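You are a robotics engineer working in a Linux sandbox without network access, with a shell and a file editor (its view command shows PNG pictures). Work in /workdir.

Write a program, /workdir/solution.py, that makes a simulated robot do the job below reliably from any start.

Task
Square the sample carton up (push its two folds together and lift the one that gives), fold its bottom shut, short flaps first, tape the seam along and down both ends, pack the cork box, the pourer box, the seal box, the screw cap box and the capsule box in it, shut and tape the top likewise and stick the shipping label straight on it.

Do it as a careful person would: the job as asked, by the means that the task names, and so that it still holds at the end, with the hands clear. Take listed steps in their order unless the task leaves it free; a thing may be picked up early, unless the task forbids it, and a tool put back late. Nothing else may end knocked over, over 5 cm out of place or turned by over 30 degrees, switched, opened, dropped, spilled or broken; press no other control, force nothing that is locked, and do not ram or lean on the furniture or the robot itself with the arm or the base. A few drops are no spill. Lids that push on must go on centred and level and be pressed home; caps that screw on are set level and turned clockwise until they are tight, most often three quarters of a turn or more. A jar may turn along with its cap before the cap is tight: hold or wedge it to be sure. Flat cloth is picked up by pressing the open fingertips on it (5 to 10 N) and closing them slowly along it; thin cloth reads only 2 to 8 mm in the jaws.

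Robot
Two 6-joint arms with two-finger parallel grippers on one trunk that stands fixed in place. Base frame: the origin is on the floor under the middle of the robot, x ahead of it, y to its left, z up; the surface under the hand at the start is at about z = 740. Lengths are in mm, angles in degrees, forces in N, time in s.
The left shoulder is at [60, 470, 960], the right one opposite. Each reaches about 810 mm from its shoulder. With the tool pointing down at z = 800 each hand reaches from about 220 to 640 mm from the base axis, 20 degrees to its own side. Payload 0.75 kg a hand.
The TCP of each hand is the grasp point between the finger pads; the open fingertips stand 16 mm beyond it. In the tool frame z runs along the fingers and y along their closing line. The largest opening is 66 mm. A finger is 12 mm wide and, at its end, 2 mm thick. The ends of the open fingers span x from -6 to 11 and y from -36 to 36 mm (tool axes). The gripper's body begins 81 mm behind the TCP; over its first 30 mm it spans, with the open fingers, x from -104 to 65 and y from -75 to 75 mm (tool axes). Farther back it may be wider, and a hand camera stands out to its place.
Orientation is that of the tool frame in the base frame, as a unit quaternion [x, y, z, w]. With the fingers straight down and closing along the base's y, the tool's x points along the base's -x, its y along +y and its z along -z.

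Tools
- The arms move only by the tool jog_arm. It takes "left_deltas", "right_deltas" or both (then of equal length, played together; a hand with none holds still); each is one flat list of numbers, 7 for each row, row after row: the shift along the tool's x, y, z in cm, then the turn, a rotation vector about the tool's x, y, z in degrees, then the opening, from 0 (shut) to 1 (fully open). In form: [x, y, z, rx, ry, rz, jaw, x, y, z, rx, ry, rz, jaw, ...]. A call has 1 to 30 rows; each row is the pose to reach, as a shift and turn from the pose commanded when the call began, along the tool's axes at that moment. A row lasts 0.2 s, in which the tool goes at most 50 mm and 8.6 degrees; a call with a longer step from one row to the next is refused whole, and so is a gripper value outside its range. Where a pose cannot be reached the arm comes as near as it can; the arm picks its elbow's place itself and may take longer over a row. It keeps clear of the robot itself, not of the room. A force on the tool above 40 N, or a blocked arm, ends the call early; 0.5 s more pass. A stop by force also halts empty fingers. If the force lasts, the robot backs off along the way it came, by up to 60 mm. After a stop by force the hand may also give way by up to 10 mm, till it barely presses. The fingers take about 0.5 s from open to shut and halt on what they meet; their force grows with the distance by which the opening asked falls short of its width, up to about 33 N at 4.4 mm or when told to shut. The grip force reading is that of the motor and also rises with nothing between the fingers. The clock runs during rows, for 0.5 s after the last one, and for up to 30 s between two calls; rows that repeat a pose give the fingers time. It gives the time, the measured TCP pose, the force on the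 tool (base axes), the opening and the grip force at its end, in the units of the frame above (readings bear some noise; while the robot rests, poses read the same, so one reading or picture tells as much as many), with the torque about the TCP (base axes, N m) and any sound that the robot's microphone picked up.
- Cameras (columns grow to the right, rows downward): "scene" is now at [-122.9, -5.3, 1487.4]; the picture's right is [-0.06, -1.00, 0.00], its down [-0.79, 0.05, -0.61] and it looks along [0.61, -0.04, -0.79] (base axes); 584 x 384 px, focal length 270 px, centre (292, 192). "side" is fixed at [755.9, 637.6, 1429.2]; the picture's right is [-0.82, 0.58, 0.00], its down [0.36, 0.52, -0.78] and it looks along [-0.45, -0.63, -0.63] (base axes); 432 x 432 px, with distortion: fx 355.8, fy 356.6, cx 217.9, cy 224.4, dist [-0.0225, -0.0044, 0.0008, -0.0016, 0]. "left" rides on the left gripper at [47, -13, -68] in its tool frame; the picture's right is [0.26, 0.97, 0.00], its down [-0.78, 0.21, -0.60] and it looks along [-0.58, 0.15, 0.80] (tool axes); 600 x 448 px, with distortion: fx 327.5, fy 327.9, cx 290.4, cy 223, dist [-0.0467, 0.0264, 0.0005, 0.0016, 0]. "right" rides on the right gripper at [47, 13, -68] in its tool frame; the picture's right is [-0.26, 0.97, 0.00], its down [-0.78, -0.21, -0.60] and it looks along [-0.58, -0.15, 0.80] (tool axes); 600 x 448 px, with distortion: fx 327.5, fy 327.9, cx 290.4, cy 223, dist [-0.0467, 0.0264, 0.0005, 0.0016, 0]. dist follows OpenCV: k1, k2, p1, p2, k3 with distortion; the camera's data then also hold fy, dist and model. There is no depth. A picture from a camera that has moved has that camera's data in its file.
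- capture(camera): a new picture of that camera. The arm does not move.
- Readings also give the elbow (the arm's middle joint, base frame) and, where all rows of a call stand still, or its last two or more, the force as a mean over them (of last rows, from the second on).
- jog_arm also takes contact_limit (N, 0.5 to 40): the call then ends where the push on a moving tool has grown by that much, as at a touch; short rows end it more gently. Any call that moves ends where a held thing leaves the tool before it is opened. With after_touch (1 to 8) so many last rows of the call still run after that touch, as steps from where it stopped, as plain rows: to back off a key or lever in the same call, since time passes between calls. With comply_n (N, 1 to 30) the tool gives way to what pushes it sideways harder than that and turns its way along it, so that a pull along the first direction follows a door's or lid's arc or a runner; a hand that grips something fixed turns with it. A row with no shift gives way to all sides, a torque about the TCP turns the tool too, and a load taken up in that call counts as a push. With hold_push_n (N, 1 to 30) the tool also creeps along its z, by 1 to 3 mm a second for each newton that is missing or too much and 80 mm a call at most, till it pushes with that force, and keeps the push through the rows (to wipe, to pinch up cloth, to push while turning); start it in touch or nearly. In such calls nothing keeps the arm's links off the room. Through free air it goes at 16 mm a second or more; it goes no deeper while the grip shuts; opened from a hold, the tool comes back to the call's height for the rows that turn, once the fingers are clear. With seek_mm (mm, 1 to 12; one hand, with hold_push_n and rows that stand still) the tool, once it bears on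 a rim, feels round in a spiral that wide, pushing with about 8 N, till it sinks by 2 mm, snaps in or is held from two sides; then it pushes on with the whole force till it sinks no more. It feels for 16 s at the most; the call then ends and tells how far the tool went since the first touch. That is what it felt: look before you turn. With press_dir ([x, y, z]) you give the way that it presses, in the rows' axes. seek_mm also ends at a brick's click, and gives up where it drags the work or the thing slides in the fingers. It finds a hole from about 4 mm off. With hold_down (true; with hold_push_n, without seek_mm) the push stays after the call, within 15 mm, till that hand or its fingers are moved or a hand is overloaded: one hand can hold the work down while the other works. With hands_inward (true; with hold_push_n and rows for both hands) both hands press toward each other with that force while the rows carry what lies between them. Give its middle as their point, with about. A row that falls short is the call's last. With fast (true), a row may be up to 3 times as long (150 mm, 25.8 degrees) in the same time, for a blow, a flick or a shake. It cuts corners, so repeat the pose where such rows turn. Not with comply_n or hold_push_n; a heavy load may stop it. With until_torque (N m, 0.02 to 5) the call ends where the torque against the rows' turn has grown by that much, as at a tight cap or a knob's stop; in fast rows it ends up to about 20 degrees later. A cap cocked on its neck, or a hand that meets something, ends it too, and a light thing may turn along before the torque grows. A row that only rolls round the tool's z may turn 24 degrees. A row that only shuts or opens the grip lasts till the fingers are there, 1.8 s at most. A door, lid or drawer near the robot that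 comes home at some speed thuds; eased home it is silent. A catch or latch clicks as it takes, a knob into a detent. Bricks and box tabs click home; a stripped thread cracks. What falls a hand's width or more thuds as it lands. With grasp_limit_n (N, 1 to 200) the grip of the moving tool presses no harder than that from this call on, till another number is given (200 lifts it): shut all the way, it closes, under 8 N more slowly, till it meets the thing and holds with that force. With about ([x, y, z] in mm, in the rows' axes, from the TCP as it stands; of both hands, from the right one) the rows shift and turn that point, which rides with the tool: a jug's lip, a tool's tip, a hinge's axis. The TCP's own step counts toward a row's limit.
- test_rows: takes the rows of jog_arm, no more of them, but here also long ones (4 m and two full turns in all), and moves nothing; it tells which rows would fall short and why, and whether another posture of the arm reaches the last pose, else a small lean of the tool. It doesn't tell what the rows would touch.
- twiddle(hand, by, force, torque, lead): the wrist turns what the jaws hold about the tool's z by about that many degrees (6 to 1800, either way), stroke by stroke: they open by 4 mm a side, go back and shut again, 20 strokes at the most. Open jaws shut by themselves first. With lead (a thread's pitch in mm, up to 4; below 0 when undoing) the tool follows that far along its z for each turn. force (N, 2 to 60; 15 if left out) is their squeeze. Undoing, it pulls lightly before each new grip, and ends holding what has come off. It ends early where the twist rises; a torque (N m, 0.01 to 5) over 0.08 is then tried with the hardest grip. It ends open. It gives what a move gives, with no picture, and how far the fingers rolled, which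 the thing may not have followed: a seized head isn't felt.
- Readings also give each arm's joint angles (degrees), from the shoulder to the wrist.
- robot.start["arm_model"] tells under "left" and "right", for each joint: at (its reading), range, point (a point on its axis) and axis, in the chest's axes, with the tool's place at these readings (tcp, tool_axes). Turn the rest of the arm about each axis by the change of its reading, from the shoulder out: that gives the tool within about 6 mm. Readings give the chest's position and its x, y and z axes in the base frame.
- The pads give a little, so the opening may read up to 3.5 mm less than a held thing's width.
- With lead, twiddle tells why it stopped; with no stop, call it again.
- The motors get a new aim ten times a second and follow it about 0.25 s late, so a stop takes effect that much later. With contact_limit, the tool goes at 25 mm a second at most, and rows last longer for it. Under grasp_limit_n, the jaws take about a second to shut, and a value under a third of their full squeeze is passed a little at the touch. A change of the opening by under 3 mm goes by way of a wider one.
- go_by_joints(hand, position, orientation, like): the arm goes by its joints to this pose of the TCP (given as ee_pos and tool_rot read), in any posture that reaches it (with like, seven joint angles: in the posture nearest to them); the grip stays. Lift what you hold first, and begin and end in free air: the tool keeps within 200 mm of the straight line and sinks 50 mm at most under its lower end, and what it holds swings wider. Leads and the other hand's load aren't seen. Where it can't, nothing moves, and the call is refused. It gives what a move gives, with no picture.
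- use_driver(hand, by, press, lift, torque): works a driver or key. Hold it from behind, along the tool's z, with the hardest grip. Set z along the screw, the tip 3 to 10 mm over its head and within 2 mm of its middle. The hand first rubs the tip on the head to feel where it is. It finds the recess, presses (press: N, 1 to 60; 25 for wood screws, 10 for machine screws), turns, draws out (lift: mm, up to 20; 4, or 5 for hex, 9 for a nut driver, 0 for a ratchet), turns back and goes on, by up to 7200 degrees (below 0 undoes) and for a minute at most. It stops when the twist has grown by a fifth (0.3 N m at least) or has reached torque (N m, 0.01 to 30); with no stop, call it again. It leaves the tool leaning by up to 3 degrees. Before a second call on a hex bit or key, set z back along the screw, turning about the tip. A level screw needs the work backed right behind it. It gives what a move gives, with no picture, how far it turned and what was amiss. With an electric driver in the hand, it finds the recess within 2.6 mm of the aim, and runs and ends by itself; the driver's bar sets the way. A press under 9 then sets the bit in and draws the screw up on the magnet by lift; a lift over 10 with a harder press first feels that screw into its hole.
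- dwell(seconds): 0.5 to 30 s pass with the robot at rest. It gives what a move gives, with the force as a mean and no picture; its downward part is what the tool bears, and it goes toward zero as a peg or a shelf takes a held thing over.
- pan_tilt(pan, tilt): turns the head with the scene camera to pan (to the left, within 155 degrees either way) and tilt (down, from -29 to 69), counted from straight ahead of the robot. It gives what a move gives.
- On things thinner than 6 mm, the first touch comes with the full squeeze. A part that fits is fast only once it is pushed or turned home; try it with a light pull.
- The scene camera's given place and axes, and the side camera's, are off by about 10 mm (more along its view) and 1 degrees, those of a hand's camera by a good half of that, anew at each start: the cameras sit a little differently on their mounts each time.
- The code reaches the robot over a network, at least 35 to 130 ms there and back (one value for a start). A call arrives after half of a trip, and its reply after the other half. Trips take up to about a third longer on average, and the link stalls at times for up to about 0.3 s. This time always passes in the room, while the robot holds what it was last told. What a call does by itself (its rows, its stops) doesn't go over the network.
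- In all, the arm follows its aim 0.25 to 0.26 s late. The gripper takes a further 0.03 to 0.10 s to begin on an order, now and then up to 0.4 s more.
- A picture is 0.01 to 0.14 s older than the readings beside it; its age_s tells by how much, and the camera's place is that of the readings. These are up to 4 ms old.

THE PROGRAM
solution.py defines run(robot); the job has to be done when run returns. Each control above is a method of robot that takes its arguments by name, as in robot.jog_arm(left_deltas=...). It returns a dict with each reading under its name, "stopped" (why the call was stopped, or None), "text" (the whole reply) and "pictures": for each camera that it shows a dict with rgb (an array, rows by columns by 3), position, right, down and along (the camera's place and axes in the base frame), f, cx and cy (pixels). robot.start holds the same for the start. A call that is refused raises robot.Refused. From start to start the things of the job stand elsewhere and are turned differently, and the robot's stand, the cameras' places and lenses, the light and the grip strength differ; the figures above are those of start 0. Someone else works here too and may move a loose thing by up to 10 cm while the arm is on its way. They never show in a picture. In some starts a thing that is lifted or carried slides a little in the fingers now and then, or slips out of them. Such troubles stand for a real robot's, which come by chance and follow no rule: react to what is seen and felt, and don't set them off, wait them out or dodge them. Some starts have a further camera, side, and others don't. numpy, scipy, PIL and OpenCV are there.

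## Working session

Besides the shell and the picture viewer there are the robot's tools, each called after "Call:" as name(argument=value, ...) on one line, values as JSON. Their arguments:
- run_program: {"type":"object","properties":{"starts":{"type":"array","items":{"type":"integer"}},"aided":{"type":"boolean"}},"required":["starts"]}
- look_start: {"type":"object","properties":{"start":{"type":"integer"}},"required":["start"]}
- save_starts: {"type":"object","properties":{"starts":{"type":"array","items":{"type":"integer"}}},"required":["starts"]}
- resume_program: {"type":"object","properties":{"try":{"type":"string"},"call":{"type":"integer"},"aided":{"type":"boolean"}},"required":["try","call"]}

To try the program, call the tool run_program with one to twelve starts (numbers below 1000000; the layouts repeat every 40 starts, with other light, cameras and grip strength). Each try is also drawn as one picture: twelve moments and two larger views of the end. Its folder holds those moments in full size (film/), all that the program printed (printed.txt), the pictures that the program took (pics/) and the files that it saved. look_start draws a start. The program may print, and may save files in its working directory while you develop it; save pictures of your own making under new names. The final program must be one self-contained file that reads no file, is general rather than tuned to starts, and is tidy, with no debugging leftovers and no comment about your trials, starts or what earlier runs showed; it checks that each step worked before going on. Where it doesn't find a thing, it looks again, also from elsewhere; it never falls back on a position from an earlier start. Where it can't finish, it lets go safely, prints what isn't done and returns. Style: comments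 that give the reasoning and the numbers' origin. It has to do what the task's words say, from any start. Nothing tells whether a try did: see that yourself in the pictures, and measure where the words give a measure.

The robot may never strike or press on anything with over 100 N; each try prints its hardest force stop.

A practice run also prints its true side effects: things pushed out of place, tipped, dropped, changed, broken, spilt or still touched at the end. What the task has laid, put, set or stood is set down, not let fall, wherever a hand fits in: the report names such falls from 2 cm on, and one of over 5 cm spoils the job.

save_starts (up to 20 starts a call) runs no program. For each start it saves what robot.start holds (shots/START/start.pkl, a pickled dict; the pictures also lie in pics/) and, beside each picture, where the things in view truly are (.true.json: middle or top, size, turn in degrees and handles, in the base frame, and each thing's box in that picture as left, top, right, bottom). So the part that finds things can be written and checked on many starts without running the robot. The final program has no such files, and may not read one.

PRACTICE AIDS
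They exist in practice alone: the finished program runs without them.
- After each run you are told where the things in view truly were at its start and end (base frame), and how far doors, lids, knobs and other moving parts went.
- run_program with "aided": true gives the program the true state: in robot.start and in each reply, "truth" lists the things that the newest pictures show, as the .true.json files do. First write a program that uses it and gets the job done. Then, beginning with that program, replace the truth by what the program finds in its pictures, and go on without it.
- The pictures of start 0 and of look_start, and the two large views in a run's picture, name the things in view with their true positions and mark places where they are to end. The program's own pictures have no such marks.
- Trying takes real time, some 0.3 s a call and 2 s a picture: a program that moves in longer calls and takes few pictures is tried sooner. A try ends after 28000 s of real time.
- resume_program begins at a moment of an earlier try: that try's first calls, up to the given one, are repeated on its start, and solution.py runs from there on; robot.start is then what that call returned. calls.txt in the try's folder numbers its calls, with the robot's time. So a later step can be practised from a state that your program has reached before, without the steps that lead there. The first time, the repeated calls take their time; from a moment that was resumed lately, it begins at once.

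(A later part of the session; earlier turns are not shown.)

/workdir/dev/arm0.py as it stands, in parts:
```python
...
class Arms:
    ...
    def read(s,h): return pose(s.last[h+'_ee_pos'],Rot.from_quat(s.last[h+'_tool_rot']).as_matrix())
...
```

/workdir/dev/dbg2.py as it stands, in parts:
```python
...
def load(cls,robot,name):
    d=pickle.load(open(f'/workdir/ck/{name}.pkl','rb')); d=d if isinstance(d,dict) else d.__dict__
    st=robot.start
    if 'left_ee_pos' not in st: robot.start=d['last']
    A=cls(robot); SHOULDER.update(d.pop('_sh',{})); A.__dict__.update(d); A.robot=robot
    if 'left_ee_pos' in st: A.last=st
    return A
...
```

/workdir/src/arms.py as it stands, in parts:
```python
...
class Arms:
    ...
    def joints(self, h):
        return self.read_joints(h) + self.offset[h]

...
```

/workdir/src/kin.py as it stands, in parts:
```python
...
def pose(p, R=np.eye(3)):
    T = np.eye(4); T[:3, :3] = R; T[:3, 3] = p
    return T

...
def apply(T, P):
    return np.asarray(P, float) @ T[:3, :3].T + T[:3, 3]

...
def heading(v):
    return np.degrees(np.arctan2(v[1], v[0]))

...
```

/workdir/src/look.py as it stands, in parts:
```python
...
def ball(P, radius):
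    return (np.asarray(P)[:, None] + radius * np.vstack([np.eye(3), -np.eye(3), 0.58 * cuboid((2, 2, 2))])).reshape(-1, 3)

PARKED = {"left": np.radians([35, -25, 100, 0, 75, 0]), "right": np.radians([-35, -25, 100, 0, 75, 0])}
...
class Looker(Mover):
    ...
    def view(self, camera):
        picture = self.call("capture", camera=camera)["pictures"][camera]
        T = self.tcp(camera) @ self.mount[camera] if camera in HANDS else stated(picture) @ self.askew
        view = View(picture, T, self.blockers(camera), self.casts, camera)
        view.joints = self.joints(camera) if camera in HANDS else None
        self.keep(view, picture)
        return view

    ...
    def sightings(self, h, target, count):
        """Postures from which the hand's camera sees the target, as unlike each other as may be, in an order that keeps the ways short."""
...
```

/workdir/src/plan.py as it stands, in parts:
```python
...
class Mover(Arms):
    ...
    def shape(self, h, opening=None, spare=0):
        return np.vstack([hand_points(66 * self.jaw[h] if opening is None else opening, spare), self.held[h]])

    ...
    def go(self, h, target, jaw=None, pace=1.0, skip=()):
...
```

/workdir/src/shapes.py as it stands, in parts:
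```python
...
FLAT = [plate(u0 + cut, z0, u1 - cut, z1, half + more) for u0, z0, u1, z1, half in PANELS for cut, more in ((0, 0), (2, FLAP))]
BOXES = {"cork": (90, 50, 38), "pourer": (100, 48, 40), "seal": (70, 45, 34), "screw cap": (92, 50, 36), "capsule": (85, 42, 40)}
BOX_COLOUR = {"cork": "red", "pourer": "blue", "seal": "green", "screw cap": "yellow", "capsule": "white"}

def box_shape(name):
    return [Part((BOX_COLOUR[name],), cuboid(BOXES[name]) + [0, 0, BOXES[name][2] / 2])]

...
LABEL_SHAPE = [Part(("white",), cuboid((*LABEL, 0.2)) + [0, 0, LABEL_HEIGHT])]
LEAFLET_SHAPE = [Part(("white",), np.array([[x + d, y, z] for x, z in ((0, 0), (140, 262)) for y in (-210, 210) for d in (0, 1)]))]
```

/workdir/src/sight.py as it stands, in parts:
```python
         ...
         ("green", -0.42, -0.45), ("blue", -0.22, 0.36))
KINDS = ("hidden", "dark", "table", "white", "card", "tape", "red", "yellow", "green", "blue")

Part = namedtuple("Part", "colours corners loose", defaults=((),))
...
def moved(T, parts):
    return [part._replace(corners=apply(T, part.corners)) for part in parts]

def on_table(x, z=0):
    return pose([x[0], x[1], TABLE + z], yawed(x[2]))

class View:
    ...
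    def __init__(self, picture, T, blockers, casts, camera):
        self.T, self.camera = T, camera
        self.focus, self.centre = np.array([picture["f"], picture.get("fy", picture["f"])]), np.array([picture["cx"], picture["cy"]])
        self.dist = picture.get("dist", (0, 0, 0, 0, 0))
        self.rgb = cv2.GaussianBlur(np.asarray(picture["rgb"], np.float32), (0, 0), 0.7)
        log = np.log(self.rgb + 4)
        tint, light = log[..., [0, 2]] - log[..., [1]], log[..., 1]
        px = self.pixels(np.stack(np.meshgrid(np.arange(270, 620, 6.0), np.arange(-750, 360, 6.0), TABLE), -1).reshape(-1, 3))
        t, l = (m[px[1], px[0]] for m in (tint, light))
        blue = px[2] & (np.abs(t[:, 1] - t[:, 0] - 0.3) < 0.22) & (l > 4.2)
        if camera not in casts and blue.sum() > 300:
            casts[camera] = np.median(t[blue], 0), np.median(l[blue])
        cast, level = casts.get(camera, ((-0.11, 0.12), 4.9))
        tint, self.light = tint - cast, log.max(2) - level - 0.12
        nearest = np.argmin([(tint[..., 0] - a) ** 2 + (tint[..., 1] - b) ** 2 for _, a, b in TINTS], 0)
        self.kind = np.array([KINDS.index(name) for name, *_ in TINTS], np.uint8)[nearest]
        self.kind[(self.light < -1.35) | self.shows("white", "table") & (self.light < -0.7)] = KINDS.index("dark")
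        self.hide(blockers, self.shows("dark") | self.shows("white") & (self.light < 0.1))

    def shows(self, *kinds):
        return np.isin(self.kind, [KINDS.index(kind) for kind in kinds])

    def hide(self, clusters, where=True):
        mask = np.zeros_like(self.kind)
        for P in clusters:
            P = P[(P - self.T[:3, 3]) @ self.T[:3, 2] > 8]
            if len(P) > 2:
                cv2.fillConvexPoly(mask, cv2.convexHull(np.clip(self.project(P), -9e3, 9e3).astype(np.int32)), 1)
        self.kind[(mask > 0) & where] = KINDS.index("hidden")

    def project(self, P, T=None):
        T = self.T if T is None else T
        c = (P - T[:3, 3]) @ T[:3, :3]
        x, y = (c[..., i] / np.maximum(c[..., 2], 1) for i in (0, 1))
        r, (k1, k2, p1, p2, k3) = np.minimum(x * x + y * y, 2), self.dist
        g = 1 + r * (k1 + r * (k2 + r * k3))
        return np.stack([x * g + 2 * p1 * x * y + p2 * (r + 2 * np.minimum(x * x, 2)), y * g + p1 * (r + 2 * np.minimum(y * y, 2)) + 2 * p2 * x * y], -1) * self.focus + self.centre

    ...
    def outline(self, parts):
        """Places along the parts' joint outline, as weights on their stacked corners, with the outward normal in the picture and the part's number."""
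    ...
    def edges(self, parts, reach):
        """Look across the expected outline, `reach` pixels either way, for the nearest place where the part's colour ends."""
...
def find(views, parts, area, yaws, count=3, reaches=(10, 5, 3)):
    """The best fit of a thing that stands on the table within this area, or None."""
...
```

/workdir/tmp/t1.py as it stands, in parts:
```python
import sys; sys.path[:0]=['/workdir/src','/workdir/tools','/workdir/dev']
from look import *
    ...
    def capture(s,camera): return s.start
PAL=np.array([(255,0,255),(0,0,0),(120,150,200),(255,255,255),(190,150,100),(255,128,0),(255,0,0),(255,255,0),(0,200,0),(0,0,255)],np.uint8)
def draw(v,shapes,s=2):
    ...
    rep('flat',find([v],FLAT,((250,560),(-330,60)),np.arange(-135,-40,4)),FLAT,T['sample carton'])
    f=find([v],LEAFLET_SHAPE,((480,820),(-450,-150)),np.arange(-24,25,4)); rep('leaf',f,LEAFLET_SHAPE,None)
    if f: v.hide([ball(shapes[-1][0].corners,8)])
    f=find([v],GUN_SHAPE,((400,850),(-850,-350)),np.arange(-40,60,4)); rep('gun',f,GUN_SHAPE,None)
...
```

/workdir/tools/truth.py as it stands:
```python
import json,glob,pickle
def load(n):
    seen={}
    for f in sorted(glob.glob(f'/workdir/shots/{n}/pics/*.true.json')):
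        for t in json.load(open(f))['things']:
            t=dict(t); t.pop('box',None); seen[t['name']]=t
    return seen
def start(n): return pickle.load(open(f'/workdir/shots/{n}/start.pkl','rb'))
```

View /workdir/tmp/a.png

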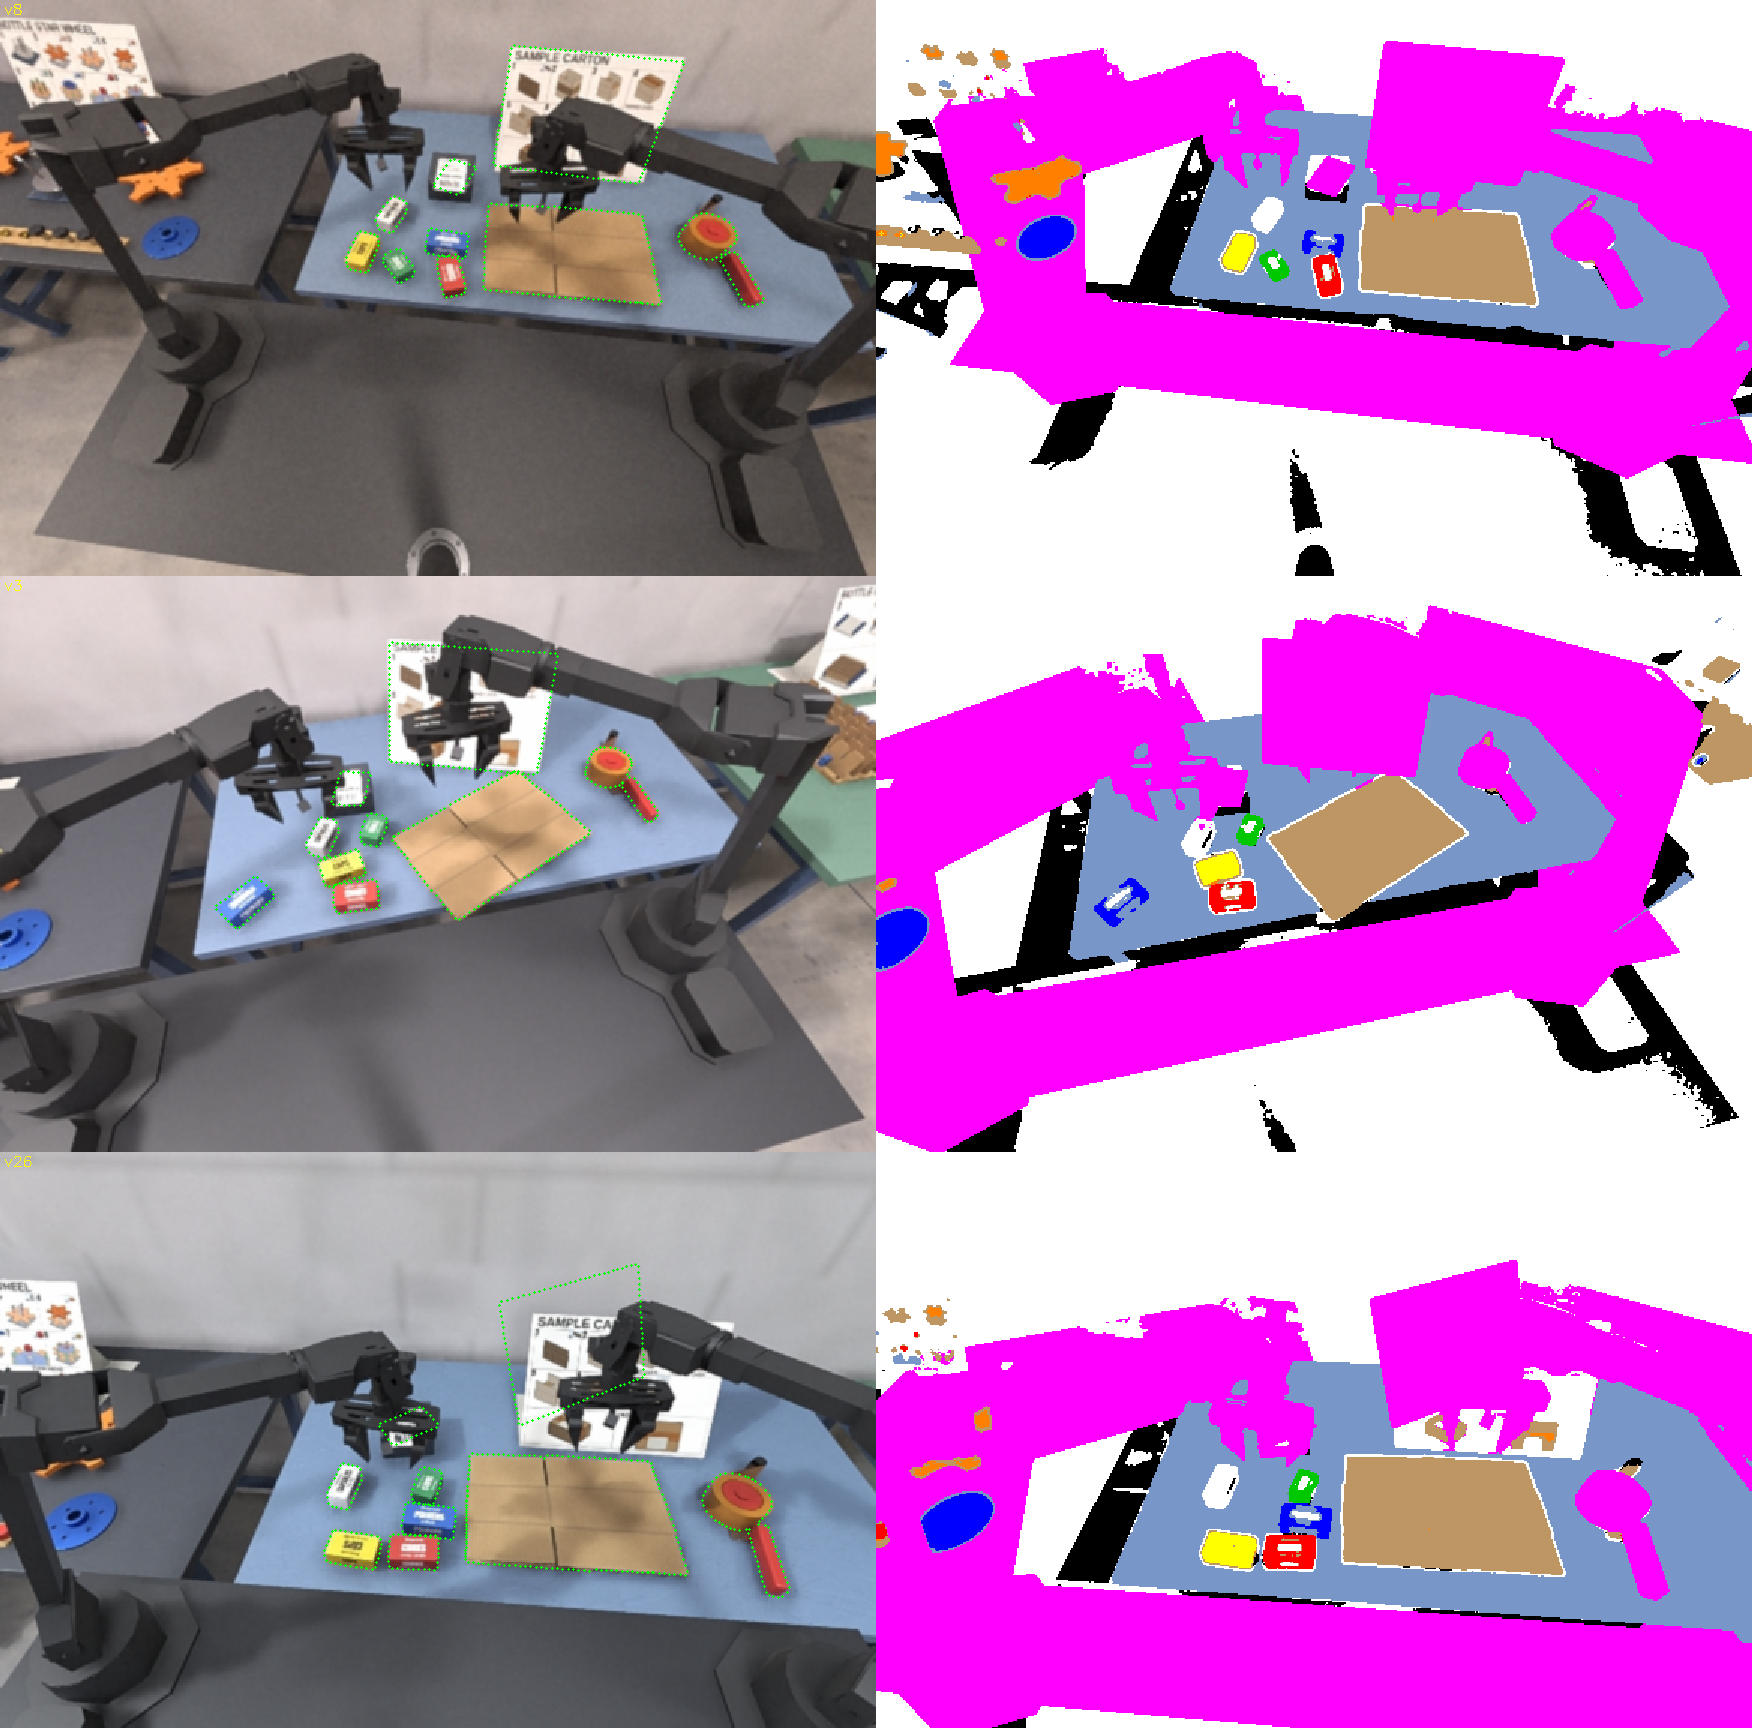

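```bash
cd /workdir; python - <<'E'
import re
s=open('src/sight.py').read()
s=s.replace('''KINDS = ("hidden", "dark", "table",''','''KINDS = ("hidden", "dark", "grey", "table",''')
s=s.replace('''        self.kind[(self.light < -1.35) | self.shows("white", "table") & (self.light < -0.7)] = KINDS.index("dark")
        self.hide(blockers, self.shows("dark") | self.shows("white") & (self.light < 0.1))''','''        self.kind[self.shows("white") & (self.light < -0.05)] = KINDS.index("grey")
        self.kind[(self.light < -1.35) | self.shows("grey", "table") & (self.light < -0.7)] = KINDS.index("dark")
        self.hide(blockers, self.shows("dark", "grey"))''')
open('src/sight.py','w').write(s)
s=open('src/shapes.py').read()
s=s.replace('''BOX_COLOUR = {"cork": "red", "pourer": "blue", "seal": "green", "screw cap": "yellow", "capsule": "white"}''','''BOX_COLOURS = {"cork": ("red",), "pourer": ("blue",), "seal": ("green",), "screw cap": ("yellow",), "capsule": ("white", "grey")}''')
s=s.replace("Part((BOX_COLOUR[name],),","Part(BOX_COLOURS[name],")
s=s.replace('''LEAFLET_SHAPE = [Part(("white",), np.array([[x + d, y, z] for x, z in ((0, 0), (140, 262)) for y in (-210, 210) for d in (0, 1)]))]''',
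'''LEAFLET_SHAPE = [Part(("white",), np.array([[x, y, z] for x, z in ((0, 0), (50, 94), (53, 100)) for y in (-210, 210)]), loose=(4, 5))]''')
open('src/shapes.py','w').write(s)
s=open('tmp/t1.py').read()
s=s.replace("(0,0,0),(120","(0,0,0),(110,110,110),(120").replace("((480,820),(-450,-150))","((530,770),(-450,-150))")
s=s.replace("v.hide([ball(shapes[-1][0].corners,8)])","v.hide([ball(apply(on_table(f.x),[[x,y,z] for x,z in ((0,0),(150,270)) for y in (-210,210)]),8)])")
open('tmp/t1.py','w').write(s)
E
python tmp/t1.py $(seq 0 39) | cut -c1-260
```

```text
0 0.5s flat [-44,23,2] 0.48 | leaf [678,-270,3] 0.38 | gun [532,-454,31] 0.81 | label [-47,7,0] 1.00 | cork [-33,4,0] 1.00 | pour [-39,2,2] 0.79 | seal [-39,8,4] 1.00 | scre [-36,0,-1] 1.00 | caps [-38,5,0] 1.00
1 0.3s flat [4,-1,1] 1.00 | leaf [767,-130,4] 1.00 | gun [648,-501,-1] 0.86 | label [-1,0,1] 1.00 | cork [1,-1,-2] 0.93 | pour [-2,-1,2] 0.73 | seal [-3,-1,-2] 0.94 | scre [0,-2,1] 1.00 | caps [-2,-2,-1] 1.00Traceback (most recent call last):
  File "/workdir/tmp/t1.py", line 24, in <module>
    rep('flat',find([v],FLAT,((250,560),(-330,60)),np.arange(-135,-40,4)),FLAT,T['sample carton'])
                                                                               ~^^^^^^^^^^^^^^^^^
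KeyError: 'sample carton'
```

```bash
cd /workdir; cat >> src/look.py <<'E'

    def park(self, *hands):
        for h in hands or HANDS:
            self.go(h, PARKED[h], jaw=1.0)

    def aim_head(self):
        eye = np.array([440, -130, TABLE]) - self.robot.start["pictures"]["scene"]["position"]
        self.call("pan_tilt", pan=float(heading(eye)), tilt=float(np.degrees(np.arctan2(-eye[2], np.hypot(*eye[:2])))))
E
cat > dev/dbg3.py <<'E'
"""logging of views for offline work"""
import sys; sys.path[:0]=['/workdir/src','/workdir/dev']
from dbg2 import *
from look import *
VIEWS=[]
class Logged:
    def call(self,name,**kw):
        r=super().call(name,**kw)
        if name=='capture': self.truth=r.get('truth')
        return r
    def keep(self,view,picture):
        i=len(glob.glob('view_*.pkl'))
        pickle.dump(dict(n=self.calls,cam=view.camera,pic=picture,last={k:v for k,v in self.last.items() if k not in('pictures','truth','text')},truth=self.truth,
             offset=dict(self.offset),sh=dict(SHOULDER),mount=dict(self.mount),askew=self.askew,casts=dict(self.casts),carton=getattr(self,'carton',None),tag=getattr(self,'tag','')),open(f'view_{i:03d}.pkl','wb'))
    def note(self,*a): pass
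E
cat > solution.py <<'E'
import sys; sys.path[:0]=['/workdir/dev']
from dbg3 import *
class L(Logged,Looker): pass
def run(robot):
    A=L(robot)
    A.things['far']=[(pose([800,-290,870]),[500,600,280])]; A.things['low']=[(pose([500,-100,770]),[700,1400,100])]
    A.aim_head()
    A.park()
    v=A.view('scene')
    leaf=find([v],LEAFLET_SHAPE,((530,790),(-450,-120)),np.arange(-16,17,4))
    flat=find([v],FLAT,((230,580),(-330,60)),np.arange(-135,-40,4))
    print('leaf',leaf.x,round(leaf.support,2),'flat',flat.x,round(flat.support,2))
    A.things['far']=[(on_table(leaf.x)@pose([90,0,135]),[210,440,270])]
    mid=apply(on_table(flat.x),[85,0,0])
    for h in HANDS:
        for q in A.sightings(h,mid,10):
            A.go(h,q); A.view(h)
        A.park(h)
    A.view('scene')
    print('t',A.last['t'],A.calls)
E
```

```text
(no output)
```

Call:
run_program(starts=[8,0,26,3,16,39], aided=true)

```text
start 8: the program crashed; ended at 10 s after 6 calls; force stops 0; side effects: none; picture: runs/065_start8/film.png
truly, at the start (base frame, mm): sample carton middle [445.0, -165.0, 742.0], turned -90.0 degrees; cork box middle [326.0, 32.0, 759.0], turned -162.0 degrees; sample carton inside top [400.0, -165.0, 828.0], turned -90.0 degrees; pourer box middle [420.0, 50.0, 760.0], turned -93.0 degrees; seal box middle [342.0, 160.0, 757.0], turned -141.0 degrees; screw cap box middle [372.0, 253.0, 758.0], turned -11.0 degrees; capsule box middle [498.0, 204.0, 760.0], turned -21.0 degrees; shipping label middle [605.0, 60.0, 815.0], turned -90.0 degrees; sample carton left bottom flap middle [355.0, -130.0, 749.0], turned to 0.0 degrees (shut 90.0, open 0.0); sample carton front bottom flap middle [351.0, -165.0, 742.0], turned to 0.0 degrees (shut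 90.0, open 0.0); sample carton left wall middle [445.0, -130.0, 749.0], turned to 2.0 degrees (shut 90.0, open 0.0); sample carton left top flap middle [535.0, -130.0, 749.0], turned to 0.0 degrees (shut 90.0, open 0.0); sample carton back bottom flap middle [351.0, -335.0, 752.0], turned to 0.0 degrees (shut 90.0, open 0.0); sample carton front top flap middle [539.0, -165.0, 742.0], turned to 0.0 degrees (shut 90.0, open 0.0); sample carton back wall middle [445.0, -335.0, 752.0], turned to 178.0 degrees (shut 90.0, open 0.0); sample carton right bottom flap middle [355.0, -370.0, 745.0], turned to -0.0 degrees (shut 90.0, open 0.0)
truly, at the end (base frame, mm): sample carton middle [445.0, -165.0, 742.0], turned -90.0 degrees; cork box middle [326.0, 32.0, 759.0], turned -162.0 degrees; sample carton inside top [400.0, -165.0, 828.0], turned -90.0 degrees; pourer box middle [420.0, 50.0, 760.0], turned -93.0 degrees; seal box middle [342.0, 160.0, 757.0], turned -141.0 degrees; screw cap box middle [372.0, 253.0, 758.0], turned -11.0 degrees; capsule box middle [498.0, 204.0, 760.0], turned -21.0 degrees; shipping label middle [605.0, 60.0, 815.0], turned -90.0 degrees; clamp disc middle [375.0, 765.0, 750.0], turned -90.0 degrees; red tape gun middle [474.0, -606.0, 769.0], turned 10.0 degrees
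truly, parts that move: sample carton left bottom flap turns from 90 (shut) to 0 (open) degrees: 0 at the start, 0 to 0 on the way, 0 at the end; sample carton front bottom flap turns from 90 (shut) to 0 (open) degrees: 0 at the start, 0 to 0 on the way, 0 at the end; sample carton left wall turns from 90 (shut) to 0 (open) degrees: 2 at the start, 2 to 2 on the way, 2 at the end; sample carton left top flap turns from 90 (shut) to 0 (open) degrees: 0 at the start, 0 to 0 on the way, 0 at the end; sample carton back bottom flap turns from 90 (shut) to 0 (open) degrees: 0 at the start, 0 to 0 on the way, 0 at the end; sample carton front top flap turns from 90 (shut) to 0 (open) degrees: 0 at the start, 0 to 0 on the way, 0 at the end; sample carton back wall turns from 90 (shut) to 0 (open) degrees: 178 at the start, 178 to 178 on the way, 178 at the end; sample carton right bottom flap turns from 90 (shut) to 0 (open) degrees: -0 at the start, -0 to -0 on the way, -0 at the end
leaf [ 714.1  -261.36    0.15] 1.0 flat [ 441.41 -161.25  -89.89] 1.0
Traceback (most recent call last):
  File "solution.py", line 16, in run
    for q in A.sightings(h,mid,10):
             ~~~~~~~~~~~^^^^^^^^^^
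  File "/workdir/src/look.py", line 58, in sightings
    raise Stuck(f"the {h} hand's camera cannot get a view of the carton")
arms.Stuck: the left hand's camera cannot get a view of the carton

start 0: the program ran to its end; ended at 111 s after 53 calls; force stops 0; side effects: none; picture: runs/065_start0/film.png
truly, at the start (base frame, mm): sample carton middle [426.0, -107.0, 742.0], turned -108.0 degrees; cork box middle [229.0, 158.0, 759.0], turned 21.0 degrees; sample carton inside top [383.0, -93.0, 828.0], turned -108.0 degrees; pourer box middle [383.0, 354.0, 760.0], turned -151.0 degrees; seal box middle [417.0, 112.0, 757.0], turned 176.0 degrees; screw cap box middle [248.0, 298.0, 758.0], turned -143.0 degrees; capsule box middle [383.0, 199.0, 760.0], turned -72.0 degrees; shipping label middle [536.0, 148.0, 815.0], turned -63.0 degrees; red tape gun middle [417.0, -508.0, 769.0], turned 29.0 degrees; sample carton back top flap middle [463.0, -297.0, 752.0], turned to 0.0 degrees (shut 90.0, open 0.0); label feeder middle [559.0, 160.0, 777.0], turned -63.0 degrees; leaflet middle [709.0, -293.0, 873.0], turned -88.0 degrees; sample carton back wall middle [374.0, -269.0, 752.0], turned to 178.0 degrees (shut 90.0, open 0.0); sample carton left bottom flap middle [351.0, -46.0, 749.0], turned to 0.0 degrees (shut 90.0, open 0.0); sample carton left wall middle [437.0, -73.0, 749.0], turned to 2.0 degrees (shut 90.0, open 0.0); sample carton front bottom flap middle [337.0, -78.0, 742.0], turned to 0.0 degrees (shut 90.0, open 0.0)
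truly, at the end (base frame, mm): sample carton middle [426.0, -107.0, 742.0], turned -108.0 degrees; cork box middle [229.0, 158.0, 759.0], turned 21.0 degrees; sample carton inside top [383.0, -93.0, 828.0], turned -108.0 degrees; pourer box middle [383.0, 354.0, 760.0], turned -151.0 degrees; seal box middle [417.0, 112.0, 757.0], turned 176.0 degrees; screw cap box middle [248.0, 298.0, 758.0], turned -143.0 degrees; capsule box middle [383.0, 199.0, 760.0], turned -72.0 degrees; shipping label middle [536.0, 148.0, 815.0], turned -63.0 degrees; red tape gun middle [417.0, -508.0, 769.0], turned 29.0 degrees
truly, parts that move: sample carton back top flap turns from 90 (shut) to 0 (open) degrees: 0 at the start, 0 to 0 on the way, 0 at the end; sample carton back wall turns from 90 (shut) to 0 (open) degrees: 178 at the start, 178 to 178 on the way, 178 at the end; sample carton left bottom flap turns from 90 (shut) to 0 (open) degrees: 0 at the start, 0 to 0 on the way, 0 at the end; sample carton left wall turns from 90 (shut) to 0 (open) degrees: 2 at the start, 2 to 2 on the way, 2 at the end; sample carton front bottom flap turns from 90 (shut) to 0 (open) degrees: 0 at the start, 0 to 0 on the way, 0 at the end; sample carton back bottom flap turns from 90 (shut) to 0 (open) degrees: 0 at the start, 0 to 0 on the way, 0 at the end; sample carton front top flap turns from 90 (shut) to 0 (open) degrees: 0 at the start, 0 to 0 on the way, 0 at the end; sample carton left top flap turns from 90 (shut) to 0 (open) degrees: 0 at the start, 0 to 0 on the way, 0 at the end
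leaf [ 796.75 -142.18  -19.12] 0.29 flat [ 379.28  -90.28 -106.42] 0.5
t 110.8 53

start 26: the program ran to its end; ended at 108 s after 52 calls; force stops 0; side effects: none; picture: runs/065_start26/film.png
truly, at the start (base frame, mm): sample carton middle [428.0, -141.0, 742.0], turned -90.0 degrees; cork box middle [295.0, 75.0, 759.0], turned -87.0 degrees; sample carton inside top [383.0, -141.0, 828.0], turned -90.0 degrees; pourer box middle [366.0, 53.0, 760.0], turned -93.0 degrees; seal box middle [450.0, 64.0, 757.0], turned 164.0 degrees; screw cap box middle [292.0, 189.0, 758.0], turned 85.0 degrees; capsule box middle [438.0, 238.0, 760.0], turned -9.0 degrees; shipping label middle [572.0, 122.0, 815.0], turned -80.0 degrees; sample carton back bottom flap middle [334.0, -310.0, 752.0], turned to 0.0 degrees (shut 90.0, open 0.0); sample carton front bottom flap middle [334.0, -140.0, 742.0], turned to 0.0 degrees (shut 90.0, open 0.0); sample carton back wall middle [428.0, -310.0, 752.0], turned to 178.0 degrees (shut 90.0, open 0.0); sample carton left bottom flap middle [338.0, -105.0, 749.0], turned to 0.0 degrees (shut 90.0, open 0.0); sample carton left wall middle [428.0, -105.0, 749.0], turned to 2.0 degrees (shut 90.0, open 0.0); sample carton right bottom flap middle [338.0, -345.0, 745.0], turned to -0.0 degrees (shut 90.0, open 0.0); sample carton back top flap middle [521.0, -310.0, 752.0], turned to 0.0 degrees (shut 90.0, open 0.0); sample carton front top flap middle [521.0, -141.0, 742.0], turned to 0.0 degrees (shut 90.0, open 0.0)
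truly, at the end (base frame, mm): sample carton middle [428.0, -141.0, 742.0], turned -90.0 degrees; cork box middle [295.0, 75.0, 759.0], turned -87.0 degrees; sample carton inside top [383.0, -141.0, 828.0], turned -90.0 degrees; pourer box middle [366.0, 53.0, 760.0], turned -93.0 degrees; seal box middle [450.0, 64.0, 757.0], turned 164.0 degrees; screw cap box middle [292.0, 189.0, 758.0], turned 85.0 degrees; capsule box middle [438.0, 238.0, 760.0], turned -9.0 degrees; shipping label middle [572.0, 122.0, 815.0], turned -80.0 degrees; red tape gun middle [415.0, -569.0, 769.0], turned -9.0 degrees
truly, parts that move: sample carton back bottom flap turns from 90 (shut) to 0 (open) degrees: 0 at the start, 0 to 0 on the way, 0 at the end; sample carton front bottom flap turns from 90 (shut) to 0 (open) degrees: 0 at the start, 0 to 0 on the way, 0 at the end; sample carton back wall turns from 90 (shut) to 0 (open) degrees: 178 at the start, 178 to 178 on the way, 178 at the end; sample carton left bottom flap turns from 90 (shut) to 0 (open) degrees: 0 at the start, 0 to 0 on the way, 0 at the end; sample carton left wall turns from 90 (shut) to 0 (open) degrees: 2 at the start, 2 to 2 on the way, 2 at the end; sample carton right bottom flap turns from 90 (shut) to 0 (open) degrees: -0 at the start, -0 to -0 on the way, -0 at the end; sample carton back top flap turns from 90 (shut) to 0 (open) degrees: 0 at the start, 0 to 0 on the way, 0 at the end; sample carton front top flap turns from 90 (shut) to 0 (open) degrees: 0 at the start, 0 to 0 on the way, 0 at the end
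leaf [ 709.24 -341.64   -0.24] 0.37 flat [ 424.6 -132.7  -90.3] 0.99
t 107.9 52

start 3: the program crashed; ended at 9 s after 6 calls; force stops 0; side effects: none; picture: runs/065_start3/film.png
truly, at the start (base frame, mm): sample carton middle [389.0, -192.0, 742.0], turned -68.0 degrees; cork box middle [312.0, 63.0, 759.0], turned 86.0 degrees; sample carton inside top [348.0, -209.0, 828.0], turned -68.0 degrees; pourer box middle [350.0, 294.0, 760.0], turned 130.0 degrees; seal box middle [489.0, 4.0, 757.0], turned -28.0 degrees; screw cap box middle [392.0, 87.0, 758.0], turned -80.0 degrees; capsule box middle [491.0, 125.0, 760.0], turned -28.0 degrees; shipping label middle [590.0, 54.0, 815.0], turned -92.0 degrees; sample carton left bottom flap middle [292.0, -194.0, 749.0], turned to 0.0 degrees (shut 90.0, open 0.0); sample carton left wall middle [375.0, -159.0, 749.0], turned to 2.0 degrees (shut 90.0, open 0.0); sample carton front bottom flap middle [302.0, -228.0, 742.0], turned to 0.0 degrees (shut 90.0, open 0.0); sample carton left top flap middle [459.0, -125.0, 749.0], turned to 0.0 degrees (shut 90.0, open 0.0); sample carton front top flap middle [476.0, -156.0, 742.0], turned to 0.0 degrees (shut 90.0, open 0.0); label feeder middle [616.0, 53.0, 777.0], turned -92.0 degrees; sample carton back wall middle [453.0, -349.0, 752.0], turned to 178.0 degrees (shut 90.0, open 0.0); sample carton back bottom flap middle [367.0, -385.0, 752.0], turned to 0.0 degrees (shut 90.0, open 0.0)
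truly, at the end (base frame, mm): sample carton middle [389.0, -192.0, 742.0], turned -68.0 degrees; cork box middle [312.0, 63.0, 759.0], turned 86.0 degrees; sample carton inside top [348.0, -209.0, 828.0], turned -68.0 degrees; pourer box middle [350.0, 294.0, 760.0], turned 130.0 degrees; seal box middle [489.0, 4.0, 757.0], turned -28.0 degrees; screw cap box middle [392.0, 87.0, 758.0], turned -80.0 degrees; capsule box middle [491.0, 125.0, 760.0], turned -28.0 degrees; shipping label middle [590.0, 54.0, 815.0], turned -92.0 degrees; clamp disc middle [375.0, 765.0, 750.0], turned -90.0 degrees
truly, parts that move: sample carton left bottom flap turns from 90 (shut) to 0 (open) degrees: 0 at the start, 0 to 0 on the way, 0 at the end; sample carton left wall turns from 90 (shut) to 0 (open) degrees: 2 at the start, 2 to 2 on the way, 2 at the end; sample carton front bottom flap turns from 90 (shut) to 0 (open) degrees: 0 at the start, 0 to 0 on the way, 0 at the end; sample carton left top flap turns from 90 (shut) to 0 (open) degrees: 0 at the start, 0 to 0 on the way, 0 at the end; sample carton front top flap turns from 90 (shut) to 0 (open) degrees: 0 at the start, 0 to 0 on the way, 0 at the end; sample carton back wall turns from 90 (shut) to 0 (open) degrees: 178 at the start, 178 to 178 on the way, 178 at the end; sample carton back bottom flap turns from 90 (shut) to 0 (open) degrees: 0 at the start, 0 to 0 on the way, 0 at the end; sample carton back top flap turns from 90 (shut) to 0 (open) degrees: 0 at the start, 0 to 0 on the way, 0 at the end
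leaf [ 703.52 -243.52  -17.55] 1.0 flat [ 401.14 -184.75  -66.88] 1.0
Traceback (most recent call last):
  File "solution.py", line 16, in run
    for q in A.sightings(h,mid,10):
             ~~~~~~~~~~~^^^^^^^^^^
  File "/workdir/src/look.py", line 58, in sightings
    raise Stuck(f"the {h} hand's camera cannot get a view of the carton")
arms.Stuck: the left hand's camera cannot get a view of the carton

start 16: the program crashed; ended at 9 s after 6 calls; force stops 0; side effects: none; picture: runs/065_start16/film.png
truly, at the start (base frame, mm): sample carton middle [454.0, -174.0, 742.0], turned -85.0 degrees; cork box middle [335.0, 96.0, 759.0], turned -103.0 degrees; sample carton inside top [410.0, -178.0, 828.0], turned -85.0 degrees; pourer box middle [628.0, -93.0, 760.0], turned 80.0 degrees; seal box middle [500.0, 38.0, 757.0], turned -110.0 degrees; screw cap box middle [465.0, 197.0, 758.0], turned -90.0 degrees; capsule box middle [597.0, 168.0, 760.0], turned -6.0 degrees; shipping label middle [597.0, 56.0, 815.0], turned -92.0 degrees; sample carton left bottom flap middle [362.0, -147.0, 749.0], turned to 0.0 degrees (shut 90.0, open 0.0); sample carton front bottom flap middle [361.0, -182.0, 742.0], turned to 0.0 degrees (shut 90.0, open 0.0); sample carton left wall middle [451.0, -139.0, 749.0], turned to 2.0 degrees (shut 90.0, open 0.0); sample carton back bottom flap middle [375.0, -351.0, 752.0], turned to 0.0 degrees (shut 90.0, open 0.0); sample carton left top flap middle [541.0, -132.0, 749.0], turned to 0.0 degrees (shut 90.0, open 0.0); sample carton back wall middle [468.0, -344.0, 752.0], turned to 178.0 degrees (shut 90.0, open 0.0); sample carton front top flap middle [548.0, -167.0, 742.0], turned to 0.0 degrees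 (shut 90.0, open 0.0); sample carton back top flap middle [562.0, -336.0, 752.0], turned to 0.0 degrees (shut 90.0, open 0.0)
truly, at the end (base frame, mm): sample carton middle [454.0, -174.0, 742.0], turned -85.0 degrees; cork box middle [335.0, 96.0, 759.0], turned -103.0 degrees; sample carton inside top [410.0, -178.0, 828.0], turned -85.0 degrees; pourer box middle [628.0, -93.0, 760.0], turned 80.0 degrees; seal box middle [500.0, 38.0, 757.0], turned -110.0 degrees; screw cap box middle [465.0, 197.0, 758.0], turned -90.0 degrees; capsule box middle [597.0, 168.0, 760.0], turned -6.0 degrees; shipping label middle [597.0, 56.0, 815.0], turned -92.0 degrees; clamp disc middle [375.0, 765.0, 750.0], turned -90.0 degrees
truly, parts that move: sample carton left bottom flap turns from 90 (shut) to 0 (open) degrees: 0 at the start, 0 to 0 on the way, 0 at the end; sample carton front bottom flap turns from 90 (shut) to 0 (open) degrees: 0 at the start, 0 to 0 on the way, 0 at the end; sample carton left wall turns from 90 (shut) to 0 (open) degrees: 2 at the start, 2 to 2 on the way, 2 at the end; sample carton back bottom flap turns from 90 (shut) to 0 (open) degrees: 0 at the start, 0 to 0 on the way, 0 at the end; sample carton left top flap turns from 90 (shut) to 0 (open) degrees: 0 at the start, 0 to 0 on the way, 0 at the end; sample carton back wall turns from 90 (shut) to 0 (open) degrees: 178 at the start, 178 to 178 on the way, 178 at the end; sample carton front top flap turns from 90 (shut) to 0 (open) degrees: 0 at the start, 0 to 0 on the way, 0 at the end; sample carton back top flap turns from 90 (shut) to 0 (open) degrees: 0 at the start, 0 to 0 on the way, 0 at the end
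leaf [ 744.21 -183.37   -2.57] 0.93 flat [ 465.   -170.96  -84.98] 0.99
Traceback (most recent call last):
  File "solution.py", line 16, in run
    for q in A.sightings(h,mid,10):
             ~~~~~~~~~~~^^^^^^^^^^
  File "/workdir/src/look.py", line 58, in sightings
    raise Stuck(f"the {h} hand's camera cannot get a view of the carton")
arms.Stuck: the left hand's camera cannot get a view of the carton

start 39: the program ran to its end; ended at 106 s after 51 calls; force stops 0; side effects: none; picture: runs/065_start39/film.png
truly, at the start (base frame, mm): sample carton middle [362.0, -155.0, 742.0], turned -82.0 degrees; cork box middle [319.0, 49.0, 759.0], turned -93.0 degrees; sample carton inside top [318.0, -161.0, 828.0], turned -82.0 degrees; pourer box middle [423.0, 102.0, 760.0], turned -61.0 degrees; seal box middle [616.0, -163.0, 757.0], turned 46.0 degrees; screw cap box middle [447.0, 297.0, 758.0], turned 15.0 degrees; capsule box middle [327.0, 270.0, 760.0], turned -111.0 degrees; shipping label middle [627.0, 93.0, 815.0], turned -128.0 degrees; sample carton left wall middle [358.0, -120.0, 749.0], turned to 2.0 degrees (shut 90.0, open 0.0); sample carton left bottom flap middle [269.0, -133.0, 749.0], turned to 0.0 degrees (shut 90.0, open 0.0); sample carton front bottom flap middle [270.0, -168.0, 742.0], turned to 0.0 degrees (shut 90.0, open 0.0); sample carton left top flap middle [447.0, -108.0, 749.0], turned to 0.0 degrees (shut 90.0, open 0.0); sample carton front top flap middle [455.0, -142.0, 742.0], turned to 0.0 degrees (shut 90.0, open 0.0); label feeder middle [648.0, 77.0, 777.0], turned -128.0 degrees; sample carton back wall middle [386.0, -323.0, 752.0], turned to 178.0 degrees (shut 90.0, open 0.0); sample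 carton back bottom flap middle [293.0, -336.0, 752.0], turned to 0.0 degrees (shut 90.0, open 0.0)
truly, at the end (base frame, mm): sample carton middle [362.0, -155.0, 742.0], turned -82.0 degrees; cork box middle [319.0, 49.0, 759.0], turned -93.0 degrees; sample carton inside top [318.0, -161.0, 828.0], turned -82.0 degrees; pourer box middle [423.0, 102.0, 760.0], turned -61.0 degrees; seal box middle [616.0, -163.0, 757.0], turned 46.0 degrees; screw cap box middle [447.0, 297.0, 758.0], turned 15.0 degrees; capsule box middle [327.0, 270.0, 760.0], turned -111.0 degrees; shipping label middle [627.0, 93.0, 815.0], turned -128.0 degrees; clamp disc middle [375.0, 765.0, 750.0], turned -90.0 degrees
truly, parts that move: sample carton left wall turns from 90 (shut) to 0 (open) degrees: 2 at the start, 2 to 2 on the way, 2 at the end; sample carton left bottom flap turns from 90 (shut) to 0 (open) degrees: 0 at the start, 0 to 0 on the way, 0 at the end; sample carton front bottom flap turns from 90 (shut) to 0 (open) degrees: 0 at the start, 0 to 0 on the way, 0 at the end; sample carton left top flap turns from 90 (shut) to 0 (open) degrees: 0 at the start, 0 to 0 on the way, 0 at the end; sample carton front top flap turns from 90 (shut) to 0 (open) degrees: 0 at the start, 0 to 0 on the way, 0 at the end; sample carton back wall turns from 90 (shut) to 0 (open) degrees: 178 at the start, 178 to 178 on the way, 178 at the end; sample carton back bottom flap turns from 90 (shut) to 0 (open) degrees: 0 at the start, 0 to 0 on the way, 0 at the end; sample carton back top flap turns from 90 (shut) to 0 (open) degrees: 0 at the start, 0 to 0 on the way, 0 at the end
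leaf [ 728.72 -255.34   -5.19] 0.96 flat [ 364.3  -150.13  -82.14] 0.96
t 105.7 51
```

```bash
cd /workdir; cat > dev/off.py <<'E'
"""offline replay of logged views"""
import sys; sys.path[:0]=['/workdir/src','/workdir/tools','/workdir/dev']
from look import *
import look, pickle, glob, time
np.set_printoptions(precision=2,suppress=True,linewidth=200)
PAL=np.array([(255,0,255),(0,0,0),(110,110,110),(120,150,200),(255,255,255),(190,150,100),(255,128,0),(255,0,0),(255,255,0),(0,200,0),(0,0,255)],np.uint8)
def logs(run): return [pickle.load(open(f,'rb')) for f in sorted(glob.glob(f'/workdir/runs/{run}/view_*.pkl'))]
class Fake:
    def __init__(s,L): s.L=L; s.start={**L[0]['last'],'pictures':{}}
def looker(L,cls=None):
    cls=cls or Looker
    A=cls.__new__(cls); Mover.__init__(A,Fake(L)); A.casts={}; A.askew=np.eye(4); A.mount=dict(L[0]['mount']); SHOULDER.update(RATED_SHOULDER); return A
def replay(A,l,own=False):
    if own: A.offset=dict(l['offset']); SHOULDER.update(l['sh']); A.mount=dict(l['mount']); A.askew=l['askew']; A.casts=dict(l['casts'])
    A.last=l['last']; A.call=lambda *a,**k:{'pictures':{l['cam']:l['pic']}}
    for h in HANDS: A.goal[h]=A.joints(h)
    return A.view(l['cam'])
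def truths(L): return {t['name']:t for l in L for t in (l['truth'] or [])}
def draw(v,shapes,s=1,kinds=True,reach=None):
    im=v.rgb.astype(np.uint8)
    im=cv2.resize(np.hstack([im,PAL[v.kind]]) if kinds else im,None,fx=s,fy=s,interpolation=cv2.INTER_NEAREST)
    dot=lambda p,c:cv2.circle(im,tuple(np.round(np.clip((p+0.5)*s-0.5,-1e4,1e4)).astype(int).tolist()),1,c,-1)
    for parts in shapes:
        W,n,o=v.outline(parts)
        for p in v.project(W@np.vstack([p.corners for p in parts])): dot(p,(0,255,0))
        if reach:
            for p in v.edges(parts,reach)[2]: dot(p,(255,0,0))
    return np.ascontiguousarray(im[...,::-1])
def sheet(ims,cols,out='/workdir/tmp/a.png'):
    h=max(i.shape[0] for i in ims); w=max(i.shape[1] for i in ims); M=np.zeros((-(-len(ims)//cols)*h,cols*w,3),np.uint8)
    for k,i in enumerate(ims): M[k//cols*h:k//cols*h+i.shape[0],k%cols*w:k%cols*w+i.shape[1]]=i
    cv2.imwrite(out,M)
E
cat > tmp/t2.py <<'E'
import sys; sys.path[:0]=['/workdir/dev']
from off import *
ims=[]
for r in ('065_start0','065_start26'):
    L=logs(r); A=looker(L); v=replay(A,L[0])
    leaf=find([v],LEAFLET_SHAPE,((530,790),(-450,-120)),np.arange(-16,17,4))
    flat=find([v],FLAT,((230,580),(-330,60)),np.arange(-135,-40,4))
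    ims.append(draw(v,[moved(on_table(leaf.x),LEAFLET_SHAPE),moved(on_table(flat.x),FLAT)],1.5))
sheet(ims,1)
L=logs('065_start0'); A=looker(L); t=truths(L)['sample carton']
sheet([draw(replay(A,l),[moved(on_table([*t['centre'][:2],t['yaw']]),FLAT)],0.7,False) for l in L[1:21]],5,'tmp/b.png')
E
python tmp/t2.py
```

```text
(no output)
```

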